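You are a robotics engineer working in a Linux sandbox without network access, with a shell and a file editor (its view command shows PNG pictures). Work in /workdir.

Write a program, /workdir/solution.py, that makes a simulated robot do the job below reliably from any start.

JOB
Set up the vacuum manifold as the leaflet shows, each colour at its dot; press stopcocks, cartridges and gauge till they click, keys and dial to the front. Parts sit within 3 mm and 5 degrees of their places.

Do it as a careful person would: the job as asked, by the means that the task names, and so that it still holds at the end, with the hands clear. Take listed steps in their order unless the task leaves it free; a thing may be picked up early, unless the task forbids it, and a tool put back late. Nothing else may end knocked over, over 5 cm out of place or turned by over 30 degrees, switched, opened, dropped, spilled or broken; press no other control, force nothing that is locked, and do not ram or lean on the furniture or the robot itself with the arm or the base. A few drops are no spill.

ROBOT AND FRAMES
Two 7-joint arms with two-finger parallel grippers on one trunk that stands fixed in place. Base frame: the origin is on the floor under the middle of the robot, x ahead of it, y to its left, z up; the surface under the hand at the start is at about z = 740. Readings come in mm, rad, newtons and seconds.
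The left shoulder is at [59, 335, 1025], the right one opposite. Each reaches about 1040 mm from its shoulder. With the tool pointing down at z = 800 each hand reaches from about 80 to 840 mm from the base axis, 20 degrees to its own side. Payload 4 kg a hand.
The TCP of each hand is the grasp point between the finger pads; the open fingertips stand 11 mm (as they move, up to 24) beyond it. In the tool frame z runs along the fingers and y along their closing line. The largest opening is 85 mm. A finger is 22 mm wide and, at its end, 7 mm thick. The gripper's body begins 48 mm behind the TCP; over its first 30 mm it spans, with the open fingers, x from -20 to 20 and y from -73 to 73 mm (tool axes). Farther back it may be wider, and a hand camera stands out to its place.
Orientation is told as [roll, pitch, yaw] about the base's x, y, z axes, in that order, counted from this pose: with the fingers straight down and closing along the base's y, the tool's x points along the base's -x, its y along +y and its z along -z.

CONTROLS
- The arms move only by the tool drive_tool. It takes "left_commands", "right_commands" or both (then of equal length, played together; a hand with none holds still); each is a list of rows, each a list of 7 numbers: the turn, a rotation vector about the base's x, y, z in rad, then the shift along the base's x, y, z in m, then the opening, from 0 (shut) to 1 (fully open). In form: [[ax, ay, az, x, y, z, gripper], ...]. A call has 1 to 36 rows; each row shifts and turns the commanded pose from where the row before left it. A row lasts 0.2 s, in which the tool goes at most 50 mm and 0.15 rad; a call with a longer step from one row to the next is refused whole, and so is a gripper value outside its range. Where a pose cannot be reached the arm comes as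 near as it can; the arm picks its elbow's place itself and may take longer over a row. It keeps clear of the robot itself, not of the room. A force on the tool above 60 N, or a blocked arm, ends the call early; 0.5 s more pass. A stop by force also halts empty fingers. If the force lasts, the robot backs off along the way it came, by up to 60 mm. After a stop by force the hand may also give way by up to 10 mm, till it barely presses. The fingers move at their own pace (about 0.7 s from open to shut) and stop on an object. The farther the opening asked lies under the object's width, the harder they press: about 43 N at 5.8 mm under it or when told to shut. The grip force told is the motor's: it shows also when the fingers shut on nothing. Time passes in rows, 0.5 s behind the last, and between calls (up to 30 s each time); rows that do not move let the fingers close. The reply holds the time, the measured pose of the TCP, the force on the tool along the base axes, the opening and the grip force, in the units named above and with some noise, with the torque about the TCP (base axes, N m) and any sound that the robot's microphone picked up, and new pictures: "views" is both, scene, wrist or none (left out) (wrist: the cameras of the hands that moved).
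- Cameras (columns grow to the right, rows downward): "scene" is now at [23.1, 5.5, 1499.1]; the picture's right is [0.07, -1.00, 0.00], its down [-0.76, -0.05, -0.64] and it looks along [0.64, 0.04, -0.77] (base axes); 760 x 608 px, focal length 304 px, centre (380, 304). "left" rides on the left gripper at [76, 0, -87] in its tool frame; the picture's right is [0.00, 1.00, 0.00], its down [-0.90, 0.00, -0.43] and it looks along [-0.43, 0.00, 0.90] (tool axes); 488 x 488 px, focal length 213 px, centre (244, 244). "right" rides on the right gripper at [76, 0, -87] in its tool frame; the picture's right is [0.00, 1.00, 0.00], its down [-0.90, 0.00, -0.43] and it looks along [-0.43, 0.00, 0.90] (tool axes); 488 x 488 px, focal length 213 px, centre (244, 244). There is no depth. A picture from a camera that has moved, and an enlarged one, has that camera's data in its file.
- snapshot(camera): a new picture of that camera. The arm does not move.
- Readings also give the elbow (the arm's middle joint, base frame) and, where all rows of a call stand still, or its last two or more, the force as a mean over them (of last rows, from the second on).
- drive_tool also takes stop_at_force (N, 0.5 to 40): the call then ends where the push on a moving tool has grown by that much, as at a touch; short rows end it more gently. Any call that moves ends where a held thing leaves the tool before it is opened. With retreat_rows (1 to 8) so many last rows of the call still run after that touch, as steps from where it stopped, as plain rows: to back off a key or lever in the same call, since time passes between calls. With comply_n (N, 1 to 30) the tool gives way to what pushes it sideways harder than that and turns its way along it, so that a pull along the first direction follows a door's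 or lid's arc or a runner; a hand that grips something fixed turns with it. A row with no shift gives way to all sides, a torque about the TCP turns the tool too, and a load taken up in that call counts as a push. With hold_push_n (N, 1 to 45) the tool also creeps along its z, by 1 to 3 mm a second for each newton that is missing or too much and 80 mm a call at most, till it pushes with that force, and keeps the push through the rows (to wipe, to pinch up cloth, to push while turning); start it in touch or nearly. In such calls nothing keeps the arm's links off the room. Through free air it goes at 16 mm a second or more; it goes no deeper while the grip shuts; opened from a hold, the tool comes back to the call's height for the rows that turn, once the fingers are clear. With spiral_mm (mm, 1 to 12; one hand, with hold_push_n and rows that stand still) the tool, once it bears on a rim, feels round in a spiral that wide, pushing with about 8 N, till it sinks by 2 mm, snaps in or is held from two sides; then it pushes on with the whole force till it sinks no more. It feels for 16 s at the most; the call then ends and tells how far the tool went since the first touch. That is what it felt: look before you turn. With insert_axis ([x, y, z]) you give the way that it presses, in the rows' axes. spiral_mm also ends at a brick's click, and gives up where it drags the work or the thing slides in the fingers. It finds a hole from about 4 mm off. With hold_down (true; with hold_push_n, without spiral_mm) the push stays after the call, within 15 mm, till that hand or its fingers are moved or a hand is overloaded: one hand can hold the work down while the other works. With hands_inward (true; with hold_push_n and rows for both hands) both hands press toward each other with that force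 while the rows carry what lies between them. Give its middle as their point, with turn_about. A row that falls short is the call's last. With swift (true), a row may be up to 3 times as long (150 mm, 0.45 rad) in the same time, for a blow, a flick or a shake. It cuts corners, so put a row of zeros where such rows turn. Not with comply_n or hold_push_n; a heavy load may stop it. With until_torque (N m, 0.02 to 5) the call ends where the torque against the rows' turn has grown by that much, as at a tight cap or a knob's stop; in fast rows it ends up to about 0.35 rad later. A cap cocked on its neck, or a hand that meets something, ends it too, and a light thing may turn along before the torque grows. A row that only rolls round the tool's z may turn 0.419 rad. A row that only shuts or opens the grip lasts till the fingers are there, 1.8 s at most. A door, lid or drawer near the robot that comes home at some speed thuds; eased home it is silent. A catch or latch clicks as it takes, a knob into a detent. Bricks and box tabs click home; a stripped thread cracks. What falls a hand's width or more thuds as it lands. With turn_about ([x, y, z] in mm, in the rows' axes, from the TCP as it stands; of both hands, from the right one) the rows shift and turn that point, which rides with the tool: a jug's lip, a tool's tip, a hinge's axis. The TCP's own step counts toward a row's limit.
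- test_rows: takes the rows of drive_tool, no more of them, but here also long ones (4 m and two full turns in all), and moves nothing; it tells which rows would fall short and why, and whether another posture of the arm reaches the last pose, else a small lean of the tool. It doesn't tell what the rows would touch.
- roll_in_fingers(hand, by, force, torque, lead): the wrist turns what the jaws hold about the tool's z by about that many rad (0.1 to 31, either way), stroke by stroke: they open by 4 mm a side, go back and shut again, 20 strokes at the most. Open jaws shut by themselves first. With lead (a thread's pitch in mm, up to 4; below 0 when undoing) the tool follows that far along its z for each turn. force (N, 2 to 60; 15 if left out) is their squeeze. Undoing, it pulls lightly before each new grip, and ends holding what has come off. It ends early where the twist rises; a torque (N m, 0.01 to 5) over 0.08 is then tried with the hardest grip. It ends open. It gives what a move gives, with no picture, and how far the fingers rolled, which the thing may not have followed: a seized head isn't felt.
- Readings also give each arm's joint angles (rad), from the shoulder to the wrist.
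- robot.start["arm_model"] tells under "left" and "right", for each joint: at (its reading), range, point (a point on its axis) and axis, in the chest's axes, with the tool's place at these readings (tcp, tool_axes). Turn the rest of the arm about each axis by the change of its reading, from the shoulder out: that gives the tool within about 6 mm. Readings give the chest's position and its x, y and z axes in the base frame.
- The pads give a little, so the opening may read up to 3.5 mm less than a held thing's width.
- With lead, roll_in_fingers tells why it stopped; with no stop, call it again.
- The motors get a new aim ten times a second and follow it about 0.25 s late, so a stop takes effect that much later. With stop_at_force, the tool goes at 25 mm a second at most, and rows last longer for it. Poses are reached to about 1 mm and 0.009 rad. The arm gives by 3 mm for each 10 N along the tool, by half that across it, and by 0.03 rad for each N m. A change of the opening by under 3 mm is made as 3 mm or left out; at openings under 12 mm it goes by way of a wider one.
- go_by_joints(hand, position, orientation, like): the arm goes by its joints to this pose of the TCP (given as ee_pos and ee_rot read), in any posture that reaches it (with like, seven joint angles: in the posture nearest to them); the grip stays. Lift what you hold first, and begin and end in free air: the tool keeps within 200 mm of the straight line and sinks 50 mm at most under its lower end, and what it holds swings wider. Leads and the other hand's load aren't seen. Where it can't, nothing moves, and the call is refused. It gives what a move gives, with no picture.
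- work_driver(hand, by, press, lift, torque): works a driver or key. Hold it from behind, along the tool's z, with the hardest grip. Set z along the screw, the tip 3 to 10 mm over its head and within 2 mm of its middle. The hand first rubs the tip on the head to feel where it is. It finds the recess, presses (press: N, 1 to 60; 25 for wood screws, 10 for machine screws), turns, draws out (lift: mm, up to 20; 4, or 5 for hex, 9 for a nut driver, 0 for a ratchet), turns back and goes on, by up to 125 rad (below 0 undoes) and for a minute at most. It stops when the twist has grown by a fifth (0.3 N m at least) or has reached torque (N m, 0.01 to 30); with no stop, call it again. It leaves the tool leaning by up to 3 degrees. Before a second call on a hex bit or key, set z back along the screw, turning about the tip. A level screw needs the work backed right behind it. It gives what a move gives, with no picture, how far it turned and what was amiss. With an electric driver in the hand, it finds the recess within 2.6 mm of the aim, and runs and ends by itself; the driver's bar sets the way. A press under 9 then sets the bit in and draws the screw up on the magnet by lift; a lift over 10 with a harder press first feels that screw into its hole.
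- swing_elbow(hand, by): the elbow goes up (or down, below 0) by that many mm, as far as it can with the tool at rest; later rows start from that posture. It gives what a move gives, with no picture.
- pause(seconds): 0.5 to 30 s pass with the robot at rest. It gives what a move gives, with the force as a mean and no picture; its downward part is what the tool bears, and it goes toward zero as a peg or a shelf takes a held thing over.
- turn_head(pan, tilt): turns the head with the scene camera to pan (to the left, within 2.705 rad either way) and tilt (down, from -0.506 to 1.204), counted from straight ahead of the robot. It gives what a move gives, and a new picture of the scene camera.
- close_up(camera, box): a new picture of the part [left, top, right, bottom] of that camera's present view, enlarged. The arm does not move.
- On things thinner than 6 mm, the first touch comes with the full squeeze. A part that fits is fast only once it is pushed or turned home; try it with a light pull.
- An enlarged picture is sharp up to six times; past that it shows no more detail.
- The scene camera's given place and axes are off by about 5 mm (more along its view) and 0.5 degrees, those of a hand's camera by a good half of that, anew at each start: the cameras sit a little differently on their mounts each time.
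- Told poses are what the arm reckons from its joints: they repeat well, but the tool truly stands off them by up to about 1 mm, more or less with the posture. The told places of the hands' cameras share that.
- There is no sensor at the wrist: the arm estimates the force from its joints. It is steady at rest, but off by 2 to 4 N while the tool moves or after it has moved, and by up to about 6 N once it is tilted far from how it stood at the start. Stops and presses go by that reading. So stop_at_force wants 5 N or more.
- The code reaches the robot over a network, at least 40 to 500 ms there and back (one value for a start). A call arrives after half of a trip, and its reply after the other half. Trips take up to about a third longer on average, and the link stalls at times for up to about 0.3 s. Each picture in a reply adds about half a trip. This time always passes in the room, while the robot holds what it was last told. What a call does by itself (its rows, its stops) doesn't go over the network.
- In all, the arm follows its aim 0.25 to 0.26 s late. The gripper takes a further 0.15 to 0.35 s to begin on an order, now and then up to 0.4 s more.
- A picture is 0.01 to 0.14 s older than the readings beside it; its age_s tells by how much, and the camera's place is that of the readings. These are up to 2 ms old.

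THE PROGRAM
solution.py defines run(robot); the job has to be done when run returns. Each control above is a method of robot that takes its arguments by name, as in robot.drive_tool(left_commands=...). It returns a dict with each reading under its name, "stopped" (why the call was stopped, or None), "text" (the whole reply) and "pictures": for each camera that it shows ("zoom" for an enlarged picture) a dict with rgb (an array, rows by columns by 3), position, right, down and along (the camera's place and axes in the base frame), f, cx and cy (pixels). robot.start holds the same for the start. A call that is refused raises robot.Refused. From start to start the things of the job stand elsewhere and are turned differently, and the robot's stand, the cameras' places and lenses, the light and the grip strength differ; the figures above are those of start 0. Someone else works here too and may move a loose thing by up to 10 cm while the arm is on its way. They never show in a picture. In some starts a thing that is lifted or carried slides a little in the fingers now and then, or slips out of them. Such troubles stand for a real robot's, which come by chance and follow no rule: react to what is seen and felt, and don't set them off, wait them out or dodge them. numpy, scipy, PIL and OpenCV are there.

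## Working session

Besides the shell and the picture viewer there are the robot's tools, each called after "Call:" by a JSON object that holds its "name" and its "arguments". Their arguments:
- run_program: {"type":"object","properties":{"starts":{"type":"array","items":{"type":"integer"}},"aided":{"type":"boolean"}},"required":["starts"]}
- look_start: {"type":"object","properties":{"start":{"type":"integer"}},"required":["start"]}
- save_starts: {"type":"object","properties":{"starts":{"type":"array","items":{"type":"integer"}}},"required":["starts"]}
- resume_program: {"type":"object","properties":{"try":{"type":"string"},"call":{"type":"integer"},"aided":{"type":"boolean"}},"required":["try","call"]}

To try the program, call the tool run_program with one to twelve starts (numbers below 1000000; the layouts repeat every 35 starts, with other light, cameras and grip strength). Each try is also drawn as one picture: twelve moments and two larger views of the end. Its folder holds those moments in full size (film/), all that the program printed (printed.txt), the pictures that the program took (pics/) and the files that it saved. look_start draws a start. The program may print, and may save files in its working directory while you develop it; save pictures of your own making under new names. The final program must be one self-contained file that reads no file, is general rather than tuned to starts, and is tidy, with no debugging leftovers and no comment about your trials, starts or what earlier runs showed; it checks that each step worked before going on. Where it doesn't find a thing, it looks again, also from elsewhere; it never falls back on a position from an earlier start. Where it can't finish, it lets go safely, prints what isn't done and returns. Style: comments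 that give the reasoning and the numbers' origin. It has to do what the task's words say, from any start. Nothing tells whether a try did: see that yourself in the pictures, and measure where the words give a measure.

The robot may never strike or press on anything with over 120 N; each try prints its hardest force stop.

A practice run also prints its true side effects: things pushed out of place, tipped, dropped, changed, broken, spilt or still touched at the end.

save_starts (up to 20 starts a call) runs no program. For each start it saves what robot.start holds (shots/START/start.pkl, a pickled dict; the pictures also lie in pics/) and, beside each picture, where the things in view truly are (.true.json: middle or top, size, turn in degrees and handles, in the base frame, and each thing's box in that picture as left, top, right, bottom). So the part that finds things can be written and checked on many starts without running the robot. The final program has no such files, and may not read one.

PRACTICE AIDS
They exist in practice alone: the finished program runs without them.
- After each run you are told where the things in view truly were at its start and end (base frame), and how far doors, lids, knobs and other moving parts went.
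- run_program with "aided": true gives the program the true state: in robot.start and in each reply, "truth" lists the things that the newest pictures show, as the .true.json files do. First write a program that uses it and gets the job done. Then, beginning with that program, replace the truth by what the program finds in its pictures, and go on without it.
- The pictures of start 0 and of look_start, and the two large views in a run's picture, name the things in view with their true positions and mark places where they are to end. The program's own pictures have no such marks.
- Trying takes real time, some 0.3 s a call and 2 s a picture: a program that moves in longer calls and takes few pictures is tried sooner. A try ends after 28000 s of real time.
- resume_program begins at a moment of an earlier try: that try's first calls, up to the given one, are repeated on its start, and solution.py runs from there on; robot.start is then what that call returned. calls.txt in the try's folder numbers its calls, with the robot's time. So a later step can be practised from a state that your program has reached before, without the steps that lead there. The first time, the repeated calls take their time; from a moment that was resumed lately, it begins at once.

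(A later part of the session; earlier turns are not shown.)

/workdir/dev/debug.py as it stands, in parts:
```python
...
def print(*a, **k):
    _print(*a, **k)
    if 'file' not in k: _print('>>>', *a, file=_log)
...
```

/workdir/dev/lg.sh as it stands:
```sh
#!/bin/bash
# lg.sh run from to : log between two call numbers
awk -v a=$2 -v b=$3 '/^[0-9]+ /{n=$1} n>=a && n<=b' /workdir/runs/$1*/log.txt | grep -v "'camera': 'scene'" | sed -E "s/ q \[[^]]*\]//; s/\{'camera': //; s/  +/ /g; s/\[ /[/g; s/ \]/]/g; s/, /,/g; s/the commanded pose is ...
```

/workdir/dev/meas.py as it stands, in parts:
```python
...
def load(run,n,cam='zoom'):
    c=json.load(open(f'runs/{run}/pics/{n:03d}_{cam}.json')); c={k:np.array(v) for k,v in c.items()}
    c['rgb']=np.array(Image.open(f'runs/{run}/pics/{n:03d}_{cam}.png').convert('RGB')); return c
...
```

View /tmp/m.png

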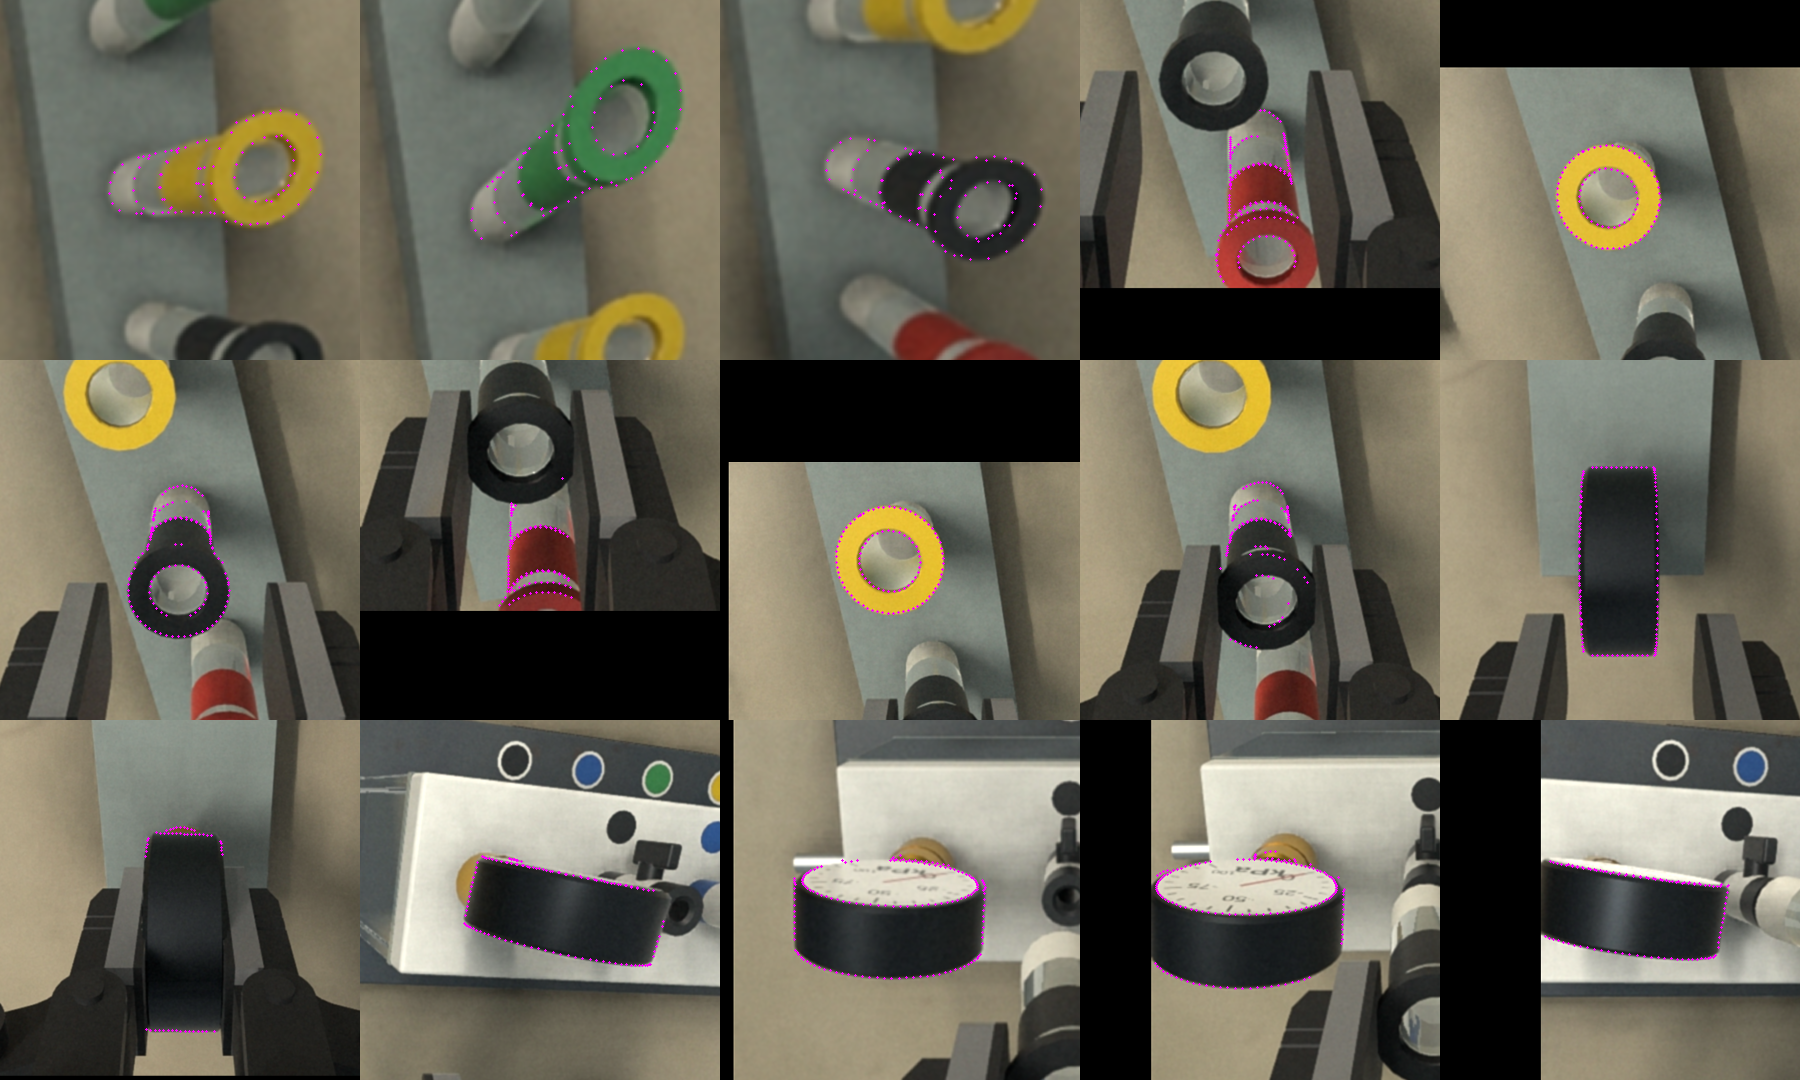

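```bash
cd /workdir && ls shots/0 shots/0/pics; python3 - <<'E'
import json,glob
for f in glob.glob('/workdir/shots/0/**/*.true.json',recursive=True)[:3]:
    d=json.load(open(f)); 
    for u in (d['things'] if isinstance(d,dict) else d): print({k:v for k,v in u.items() if k!='box'})
    print()
E
ls runs/020*/pics | tail -5; dev/lg.sh 020 186 232 | cut -c1-150
```

```text
shots/0:
pics
start.pkl

shots/0/pics:
000_left.json
000_left.png
000_left.true.json
000_right.json
000_right.png
000_right.true.json
000_scene.json
000_scene.png
000_scene.true.json
{'name': 'manifold base', 'centre': [551.0, 89.0, 759.0], 'size': [290.0, 110.0, 39.0], 'yaw': -172.0, 'tilt': 0, 'foot_top_z': [740.0, 779.0]}
{'name': 'red catch vial', 'centre': [768.0, -178.0, 766.0], 'size': [18.0, 18.0, 52.0], 'yaw': -8.0, 'tilt': 0, 'foot_top_z': [740.0, 792.0]}
{'name': 'yellow catch vial', 'centre': [843.0, 216.0, 766.0], 'size': [18.0, 18.0, 52.0], 'yaw': -2.0, 'tilt': 0, 'foot_top_z': [740.0, 792.0]}
{'name': 'green catch vial', 'centre': [815.0, -82.0, 766.0], 'size': [18.0, 18.0, 52.0], 'yaw': -72.0, 'tilt': 0, 'foot_top_z': [740.0, 792.0]}
{'name': 'blue catch vial', 'centre': [746.0, 172.0, 766.0], 'size': [18.0, 18.0, 52.0], 'yaw': -84.0, 'tilt': 0, 'foot_top_z': [740.0, 792.0]}
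{'name': 'black catch vial', 'centre': [768.0, 107.0, 766.0], 'size': [18.0, 18.0, 52.0], 'yaw': 121.0, 'tilt': 0, 'foot_top_z': [740.0, 792.0]}
{'name': 'glass chamber', 'centre': [534.0, 310.0, 775.0], 'size': [226.0, 58.0, 70.0], 'yaw': -118.0, 'tilt': 0, 'foot_top_z': [740.0, 810.0]}
{'name': 'manifold top plate', 'centre': [776.0, 379.0, 754.0], 'size': [226.0, 58.0, 28.0], 'yaw': 77.0, 'tilt': 0, 'foot_top_z': [740.0, 768.0]}
{'name': 'red luer stopcock', 'centre': [602.0, -95.0, 765.0], 'size': [14.0, 24.0, 32.0], 'yaw': -95.0, 'tilt': 0, 'foot_top_z': [748.0, 781.0]}
{'name': 'red silica cartridge', 'centre': [697.0, -345.0, 780.0], 'size': [21.0, 20.0, 62.0], 'yaw': -94.0, 'tilt': 0, 'foot_top_z': [748.0, 811.0]}
{'name': 'yellow luer stopcock', 'centre': [595.0, -179.0, 765.0], 'size': [14.0, 24.0, 32.0], 'yaw': -95.0, 'tilt': 0, 'foot_top_z': [748.0, 781.0]}
{'name': 'yellow silica cartridge', 'centre': [702.0, -261.0, 780.0], 'size': [21.0, 20.0, 62.0], 'yaw': -94.0, 'tilt': 0, 'foot_top_z': [748.0, 811.0]}
{'name': 'green luer stopcock', 'centre': [606.0, -54.0, 765.0], 'size': [14.0, 24.0, 32.0], 'yaw': -95.0, 'tilt': 0, 'foot_top_z': [748.0, 781.0]}
{'name': 'green silica cartridge', 'centre': [705.0, -219.0, 780.0], 'size': [21.0, 20.0, 62.0], 'yaw': -94.0, 'tilt': 0, 'foot_top_z': [748.0, 811.0]}
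{'name': 'blue luer stopcock', 'centre': [592.0, -221.0, 765.0], 'size': [14.0, 24.0, 32.0], 'yaw': -95.0, 'tilt': 0, 'foot_top_z': [748.0, 781.0]}
{'name': 'blue silica cartridge', 'centre': [707.0, -177.0, 780.0], 'size': [21.0, 20.0, 62.0], 'yaw': -94.0, 'tilt': 0, 'foot_top_z': [748.0, 811.0]}

{'name': 'manifold base', 'centre': [551.0, 89.0, 759.0], 'size': [290.0, 110.0, 39.0], 'yaw': -172.0, 'tilt': 0, 'foot_top_z': [740.0, 779.0]}
{'name': 'red catch vial', 'centre': [768.0, -178.0, 766.0], 'size': [18.0, 18.0, 52.0], 'yaw': -8.0, 'tilt': 0, 'foot_top_z': [740.0, 792.0]}
{'name': 'yellow catch vial', 'centre': [843.0, 216.0, 766.0], 'size': [18.0, 18.0, 52.0], 'yaw': -2.0, 'tilt': 0, 'foot_top_z': [740.0, 792.0]}
{'name': 'green catch vial', 'centre': [815.0, -82.0, 766.0], 'size': [18.0, 18.0, 52.0], 'yaw': -72.0, 'tilt': 0, 'foot_top_z': [740.0, 792.0]}
{'name': 'blue catch vial', 'centre': [746.0, 172.0, 766.0], 'size': [18.0, 18.0, 52.0], 'yaw': -84.0, 'tilt': 0, 'foot_top_z': [740.0, 792.0]}
{'name': 'black catch vial', 'centre': [768.0, 107.0, 766.0], 'size': [18.0, 18.0, 52.0], 'yaw': 121.0, 'tilt': 0, 'foot_top_z': [740.0, 792.0]}
{'name': 'glass chamber', 'centre': [534.0, 310.0, 775.0], 'size': [226.0, 58.0, 70.0], 'yaw': -118.0, 'tilt': 0, 'foot_top_z': [740.0, 810.0]}
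{'name': 'manifold top plate', 'centre': [776.0, 379.0, 754.0], 'size': [226.0, 58.0, 28.0], 'yaw': 77.0, 'tilt': 0, 'foot_top_z': [740.0, 768.0]}
{'name': 'red luer stopcock', 'centre': [602.0, -95.0, 765.0], 'size': [14.0, 24.0, 32.0], 'yaw': -95.0, 'tilt': 0, 'foot_top_z': [748.0, 781.0]}
{'name': 'red silica cartridge', 'centre': [697.0, -345.0, 780.0], 'size': [21.0, 20.0, 62.0], 'yaw': -94.0, 'tilt': 0, 'foot_top_z': [748.0, 811.0]}
{'name': 'yellow luer stopcock', 'centre': [595.0, -179.0, 765.0], 'size': [14.0, 24.0, 32.0], 'yaw': -95.0, 'tilt': 0, 'foot_top_z': [748.0, 781.0]}
{'name': 'yellow silica cartridge', 'centre': [702.0, -261.0, 780.0], 'size': [21.0, 20.0, 62.0], 'yaw': -94.0, 'tilt': 0, 'foot_top_z': [748.0, 811.0]}
{'name': 'green luer stopcock', 'centre': [606.0, -54.0, 765.0], 'size': [14.0, 24.0, 32.0], 'yaw': -95.0, 'tilt': 0, 'foot_top_z': [748.0, 781.0]}
{'name': 'green silica cartridge', 'centre': [705.0, -219.0, 780.0], 'size': [21.0, 20.0, 62.0], 'yaw': -94.0, 'tilt': 0, 'foot_top_z': [748.0, 811.0]}
{'name': 'blue luer stopcock', 'centre': [592.0, -221.0, 765.0], 'size': [14.0, 24.0, 32.0], 'yaw': -95.0, 'tilt': 0, 'foot_top_z': [748.0, 781.0]}
{'name': 'blue silica cartridge', 'centre': [707.0, -177.0, 780.0], 'size': [21.0, 20.0, 62.0], 'yaw': -94.0, 'tilt': 0, 'foot_top_z': [748.0, 811.0]}

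{'name': 'manifold base', 'centre': [551.0, 89.0, 759.0], 'size': [290.0, 110.0, 39.0], 'yaw': -172.0, 'tilt': 0, 'foot_top_z': [740.0, 779.0]}
{'name': 'red catch vial', 'centre': [768.0, -178.0, 766.0], 'size': [18.0, 18.0, 52.0], 'yaw': -8.0, 'tilt': 0, 'foot_top_z': [740.0, 792.0]}
{'name': 'yellow catch vial', 'centre': [843.0, 216.0, 766.0], 'size': [18.0, 18.0, 52.0], 'yaw': -2.0, 'tilt': 0, 'foot_top_z': [740.0, 792.0]}
{'name': 'green catch vial', 'centre': [815.0, -82.0, 766.0], 'size': [18.0, 18.0, 52.0], 'yaw': -72.0, 'tilt': 0, 'foot_top_z': [740.0, 792.0]}
{'name': 'blue catch vial', 'centre': [746.0, 172.0, 766.0], 'size': [18.0, 18.0, 52.0], 'yaw': -84.0, 'tilt': 0, 'foot_top_z': [740.0, 792.0]}
{'name': 'black catch vial', 'centre': [768.0, 107.0, 766.0], 'size': [18.0, 18.0, 52.0], 'yaw': 121.0, 'tilt': 0, 'foot_top_z': [740.0, 792.0]}
{'name': 'glass chamber', 'centre': [534.0, 310.0, 775.0], 'size': [226.0, 58.0, 70.0], 'yaw': -118.0, 'tilt': 0, 'foot_top_z': [740.0, 810.0]}
{'name': 'manifold top plate', 'centre': [776.0, 379.0, 754.0], 'size': [226.0, 58.0, 28.0], 'yaw': 77.0, 'tilt': 0, 'foot_top_z': [740.0, 768.0]}
{'name': 'red luer stopcock', 'centre': [602.0, -95.0, 765.0], 'size': [14.0, 24.0, 32.0], 'yaw': -95.0, 'tilt': 0, 'foot_top_z': [748.0, 781.0]}
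{'name': 'red silica cartridge', 'centre': [697.0, -345.0, 780.0], 'size': [21.0, 20.0, 62.0], 'yaw': -94.0, 'tilt': 0, 'foot_top_z': [748.0, 811.0]}
{'name': 'yellow luer stopcock', 'centre': [595.0, -179.0, 765.0], 'size': [14.0, 24.0, 32.0], 'yaw': -95.0, 'tilt': 0, 'foot_top_z': [748.0, 781.0]}
{'name': 'yellow silica cartridge', 'centre': [702.0, -261.0, 780.0], 'size': [21.0, 20.0, 62.0], 'yaw': -94.0, 'tilt': 0, 'foot_top_z': [748.0, 811.0]}
{'name': 'green luer stopcock', 'centre': [606.0, -54.0, 765.0], 'size': [14.0, 24.0, 32.0], 'yaw': -95.0, 'tilt': 0, 'foot_top_z': [748.0, 781.0]}
{'name': 'green silica cartridge', 'centre': [705.0, -219.0, 780.0], 'size': [21.0, 20.0, 62.0], 'yaw': -94.0, 'tilt': 0, 'foot_top_z': [748.0, 811.0]}
{'name': 'blue luer stopcock', 'centre': [592.0, -221.0, 765.0], 'size': [14.0, 24.0, 32.0], 'yaw': -95.0, 'tilt': 0, 'foot_top_z': [748.0, 781.0]}
{'name': 'blue silica cartridge', 'centre': [707.0, -177.0, 780.0], 'size': [21.0, 20.0, 62.0], 'yaw': -94.0, 'tilt': 0, 'foot_top_z': [748.0, 811.0]}

498_left.png
500_left.json
500_left.png
503_right.json
503_right.png
186 t354 l drive 7 [0. 0. -31.3] at [607.7,-54.7,786.4] F [1.2,1.3,0.5] w 21.8 0.0
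187 t355 l drive 1 [0. 0. 0.] at [607.5,-54.8,786.5] F [1.1,1.4,0.5] w 13.4 43.2
188 close_up 'left','box': [167,199,329,361]}
 fit green stopcock q0.89 d [0.1 -0.3 0.] [0. -0. -0.4] at [610.7 -55.4 748.5] -95.2 | err [-0.3 -0.9 -0.5] yaw -0 tilt 0/0
 fit green stopcock q0.86 d [0.3 -0. 0.6] [-0. -0. -0.1] at [611. -55.4 749.1] -95.3 | err [-0. -0.9 0.1] yaw -0 tilt 0/0
189 t356 l drive 3 [0. 0. 12.] at [607.4,-55.0,799.3] F [2.0,0.4,0.5] w 13.4 42.9
== approach left cpu30
190 t362 l drive 24 [-27.2 151.1 98.7] at [580.1,96.4,897.8] F [-1.0,0.5,-0.5] w 13.4 42.3
191 close_up 'left','box': [166,180,328,342]}
 fit plate q0.71 d [-0.1 -1.7 0.] [0. 0. 0.3] at [560.3 88.3 819.] -171.1 | err [0.3 -1.7 0.] yaw -0 tilt 0/0
 fit green stopcock q0.91 d [0.5 0.2 -0.1] [0.1 0. 0.2] at [581. 93.2 860.3] -171.1 | err [0.2 -1.9 0.3] yaw -0 tilt 0/0
 fit green stopcock q0.91 d [0.5 0.4 -0.4] [0.1 0. 0.1] at [581. 93.3 860.] -171.1 | err [0.1 -1.8 0.] yaw -0 tilt 0/0
192 t363 l drive 1 [-0.6 -2. 0.4] at [579.1,93.9,897.1] F [-1.2,1.2,-0.8] w 13.4 42.8
193 t364 l drive 3 [0. 0. -11.] at [579.3,94.0,886.3] F [0.0,1.0,0.7] w 13.4 42.8
194 close_up 'left','box': [165,182,327,344]}
 fit plate q0.72 d [0.1 -0. 0.] [0. 0. 0.2] at [560.3 88.2 819.] -170.9 | err [0.3 -1.8 0.] yaw 0 tilt 0/0
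 fit green stopcock q0.91 d [0.1 -0. 0.2] [-0.1 -0. 0.1] at [580.2 90.8 848.9] -171.1 | err [0.4 -1.3 -0.1] yaw -0 tilt 0/0
 fit green stopcock q0.91 d [0.2 -0.2 0.3] [-0.2 -0. 0.1] at [580.2 90.7 849.1] -171.1 | err [0.4 -1.4 0.1] yaw -0 tilt 0/0
== enter left cpu31
195 t366 l drive 8 [0. 0. -15.3] at [579.9,94.0,880.9] F [0.7,1.3,0.6] w 13.4 42.4 stopped in row 7 (left hand): the force on the tool changed by as m
196 t383 l drive 1 [0. 0. 0.] at [578.6,95.1,876.3] F [2.3,0.1,11.7] w 13.4 43.4 the left tool went since the first touch: [-1.6,1.4,-4.7]
== press left cpu31
197 t384 l drive 2 [0.5 -0.2 -3.] at [578.9,95.1,876.3] F [0.5,1.4,16.6] w 13.4 42.5
198 t385 l drive 2 [0.1 0.1 -3.] at [579.0,94.9,876.2] F [-0.7,1.8,19.9] w 13.4 42.8
199 t386 l drive 2 [-0.1 0.2 -3.] at [579.1,94.9,876.2] F [-2.2,2.9,24.7] w 13.4 43.0
200 t387 l drive 2 [-0.4 0.4 -3.] at [579.1,95.0,876.1] F [-3.3,2.5,29.1] w 13.4 42.4
201 t388 l drive 2 [-0.7 0.3 -3.] at [578.9,95.1,874.9] F [-2.7,3.1,32.0] w 13.4 43.0 heard: snap
202 t389 l drive 3 [-0.8 0.6 19.7] at [578.4,96.6,875.4] F [8.2,-2.3,1.7] w 13.4 42.5
203 t391 l drive 1 [0. 0. 0.] at [578.4,97.0,875.4] F [1.7,1.3,1.5] w 21.1 0.1
204 t393 l drive 3 [0. 0. 35.2] at [575.7,99.1,909.9] F [1.5,1.3,0.8] w 21.1 0.1
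>>> green stopcock clicked True
== check left green stopcock cpu31
205 t396 l drive 15 [3.8 47.3 4.1] at [579.5,145.8,914.2] F [1.5,0.4,0.1] w 21.1 0.0
206 close_up 'left','box': [235,122,397,284]}
 fit plate q0.60 d [0.7 1.5 0.] [0. 0. -0.8] at [561.1 89.7 819.] -171.7 | err [1.1 -1.3 0.] yaw 0 tilt 0/0
 fit green stopcock q0.92 d [-0.5 0.3 -0.4] [0.5 -0.2 2.3] at [580.6 93. 837.6] -169.4 | err [0.6 -1.2 -0.4] yaw 2 tilt 1/0
>>> green stopcock [0.4 -0.4 -0.4] [-0.5 0.3 2.3] 2.4
== install red stopcock cpu32
== pick red stopcock cpu32
== plan red stopcock cpu32
 plan left cost 0.6 width 13.6 lean 15 direct
207 t400 l drive 14 [-26.3 -292.8 -89.7] at [553.4,-146.9,824.7] F [-0.2,0.8,1.4] w 21.1 0.0
208 snapshot 'left'}
 fit red stopcock q0.98 d [-0.9 1.3 0.] [0. 0. 0.3] at [607.3 -96.1 748.5] -94.6 | err [0.3 -0.7 -0.5] yaw 0 tilt 0/0
== plan red stopcock cpu32
 plan left cost 0.6 width 13.6 lean 15 direct
209 t403 l drive 7 [50.8 51. -5.8] at [603.8,-96.3,818.2] F [-0.1,2.0,1.1] w 21.1 0.0
210 close_up 'left','box': [166,189,328,351]}
 fit red stopcock q0.85 d [-0.2 -0.5 0.] [0. 0. -0.2] at [607.2 -96.6 748.5] -94.9 | err [0.2 -1.2 -0.5] yaw 0 tilt 0/0
211 t405 l drive 7 [0. 0. -31.2] at [604.0,-96.4,786.8] F [1.2,0.1,2.1] w 21.1 0.0
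212 t406 l drive 1 [0. 0. 0.] at [604.0,-96.4,787.2] F [1.3,0.2,2.3] w 13.4 43.0
213 close_up 'left','box': [167,204,329,366]}
 fit red stopcock q0.87 d [-0. -0.5 0.] [-0. 0. -0.2] at [607.1 -97.1 748.5] -95.0 | err [0.1 -0.7 -0.5] yaw -0 tilt 0/0
 fit red stopcock q0.88 d [-0.1 -0. -0.2] [0. 0.1 -0.] at [607. -97.2 748.3] -95.1 | err [0.1 -0.7 -0.7] yaw -0 tilt 0/0
214 t408 l drive 3 [0. 0. 12.] at [603.5,-96.1,799.7] F [1.3,1.3,1.5] w 13.4 43.0
== approach left cpu32
215 t413 l drive 26 [44.8 201.8 99.] at [649.0,105.5,898.0] F [1.9,1.3,-0.4] w 13.4 42.9
216 t415 l swing 1 [0 0 0] at [648.8,105.2,898.1] F [2.9,2.1,-0.2] w 13.4 43.1
217 close_up 'left','box': [167,189,329,351]}
 fit plate q0.69 d [-1.1 -1.4 0.] [0. 0. 0.2] at [560. 88.3 819.] -171.5 | err [-0. -2.7 0.] yaw 0 tilt 0/0
 fit red stopcock q0.88 d [1. 0. -0.] [-0. -0. 0.] at [649.8 102. 859.2] -171.8 | err [0.1 -2. -0.8] yaw 0 tilt 0/0
 fit red stopcock q0.88 d [1. -0. 0.] [-0. -0. 0.] at [649.8 102. 859.2] -171.8 | err [0.1 -2. -0.8] yaw 0 tilt 0/0
218 t416 l drive 1 [-2.5 -0.7 0.7] at [646.4,105.0,899.0] F [3.1,2.3,-0.2] w 13.4 43.4
219 t417 l drive 3 [0. 0. -11.] at [646.8,105.0,887.2] F [1.1,0.8,0.5] w 13.4 43.3
220 close_up 'left','box': [166,188,328,350]}
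 fit plate q0.62 d [-0.1 0.2 0.] [0. 0. 0.] at [559.9 88.5 819.] -171.5 | err [-0.1 -2.5 0.] yaw 0 tilt 0/0
 fit red stopcock q0.91 d [-0.2 0.2 0.1] [-0. -0. 0.1] at [647.5 102. 848.4] -171.2 | err [-0.2 -1. -0.6] yaw -0 tilt 0/0
 fit red stopcock q0.91 d [-0.2 0.1 0.2] [-0. -0. 0.1] at [647.5 102. 848.5] -171.2 | err [-0.2 -1.1 -0.6] yaw -0 tilt 0/0
== enter left cpu32
221 t420 l drive 8 [0. 0. -15.6] at [647.1,104.5,882.0] F [1.2,0.1,1.5] w 13.4 43.3 stopped in row 7 (left hand): the force on the tool changed by as 
222 t437 l drive 1 [0. 0. 0.] at [648.2,106.0,877.5] F [-1.3,-2.1,8.5] w 13.4 42.7 the left tool went since the first touch: [1.2,1.0,-0.1]
== press left cpu33
223 t438 l drive 2 [-0.5 -0.6 -3.] at [648.2,106.0,877.4] F [-1.7,-0.5,12.5] w 13.4 42.4
224 t439 l drive 2 [-0.6 -0.3 -3.] at [648.2,105.9,877.3] F [-2.9,0.0,16.3] w 13.4 42.6
225 t440 l drive 2 [-0.8 -0.2 -3.] at [647.9,105.5,876.6] F [-2.4,-0.3,18.7] w 13.4 42.7 heard: snap
226 t441 l drive 2 [-1. -0.3 11.5] at [647.4,106.2,876.6] F [3.8,-2.4,3.8] w 13.4 42.5
227 t442 l drive 1 [0.8 -0.9 2.1] at [647.4,105.8,876.5] F [3.4,-1.5,1.7] w 13.4 42.8
228 t443 l drive 1 [0. 0. 0.] at [646.5,106.6,875.9] F [1.4,-0.2,0.5] w 21.1 0.1
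229 t444 l drive 3 [0. 0. 35.4] at [646.3,105.8,911.1] F [1.3,1.1,-1.4] w 21.1 0.1
>>> red stopcock clicked True
== check left red stopcock cpu33
230 t448 l drive 15 [0.1 50.7 2.9] at [646.8,156.8,914.3] F [1.1,1.2,0.7] w 21.1 0.0
231 close_up 'left','box': [231,144,393,306]}
 fit plate q0.62 d [1.4 1.3 0.] [0. 0. -0.5] at [561.3 89.8 819.] -172.0 | err [0.3 -1.2 0.] yaw 0 tilt 0/0
 fit red stopcock q0.89 d [-0. 0.4 -0.3] [0.7 -0.2 2.2] at [648.7 102.5 837.7] -169.7 | err [0.7 -0.8 -0.3] yaw 2 tilt 1/0
>>> red stopcock [-0. -0.4 -0.3] [-0.7 0.3 2.2] 2.4
== install black stopcock cpu33
== pick black stopcock cpu33
== plan black stopcock cpu33
 plan left cost 0.8 width 13.6 lean 15 direct
232 t452 l drive 13 [-97.2 -195.7 -89.8] at [549.4,-39.1,825.0] F [2.7,0.7,-0.6] w 21.1 0.0
```

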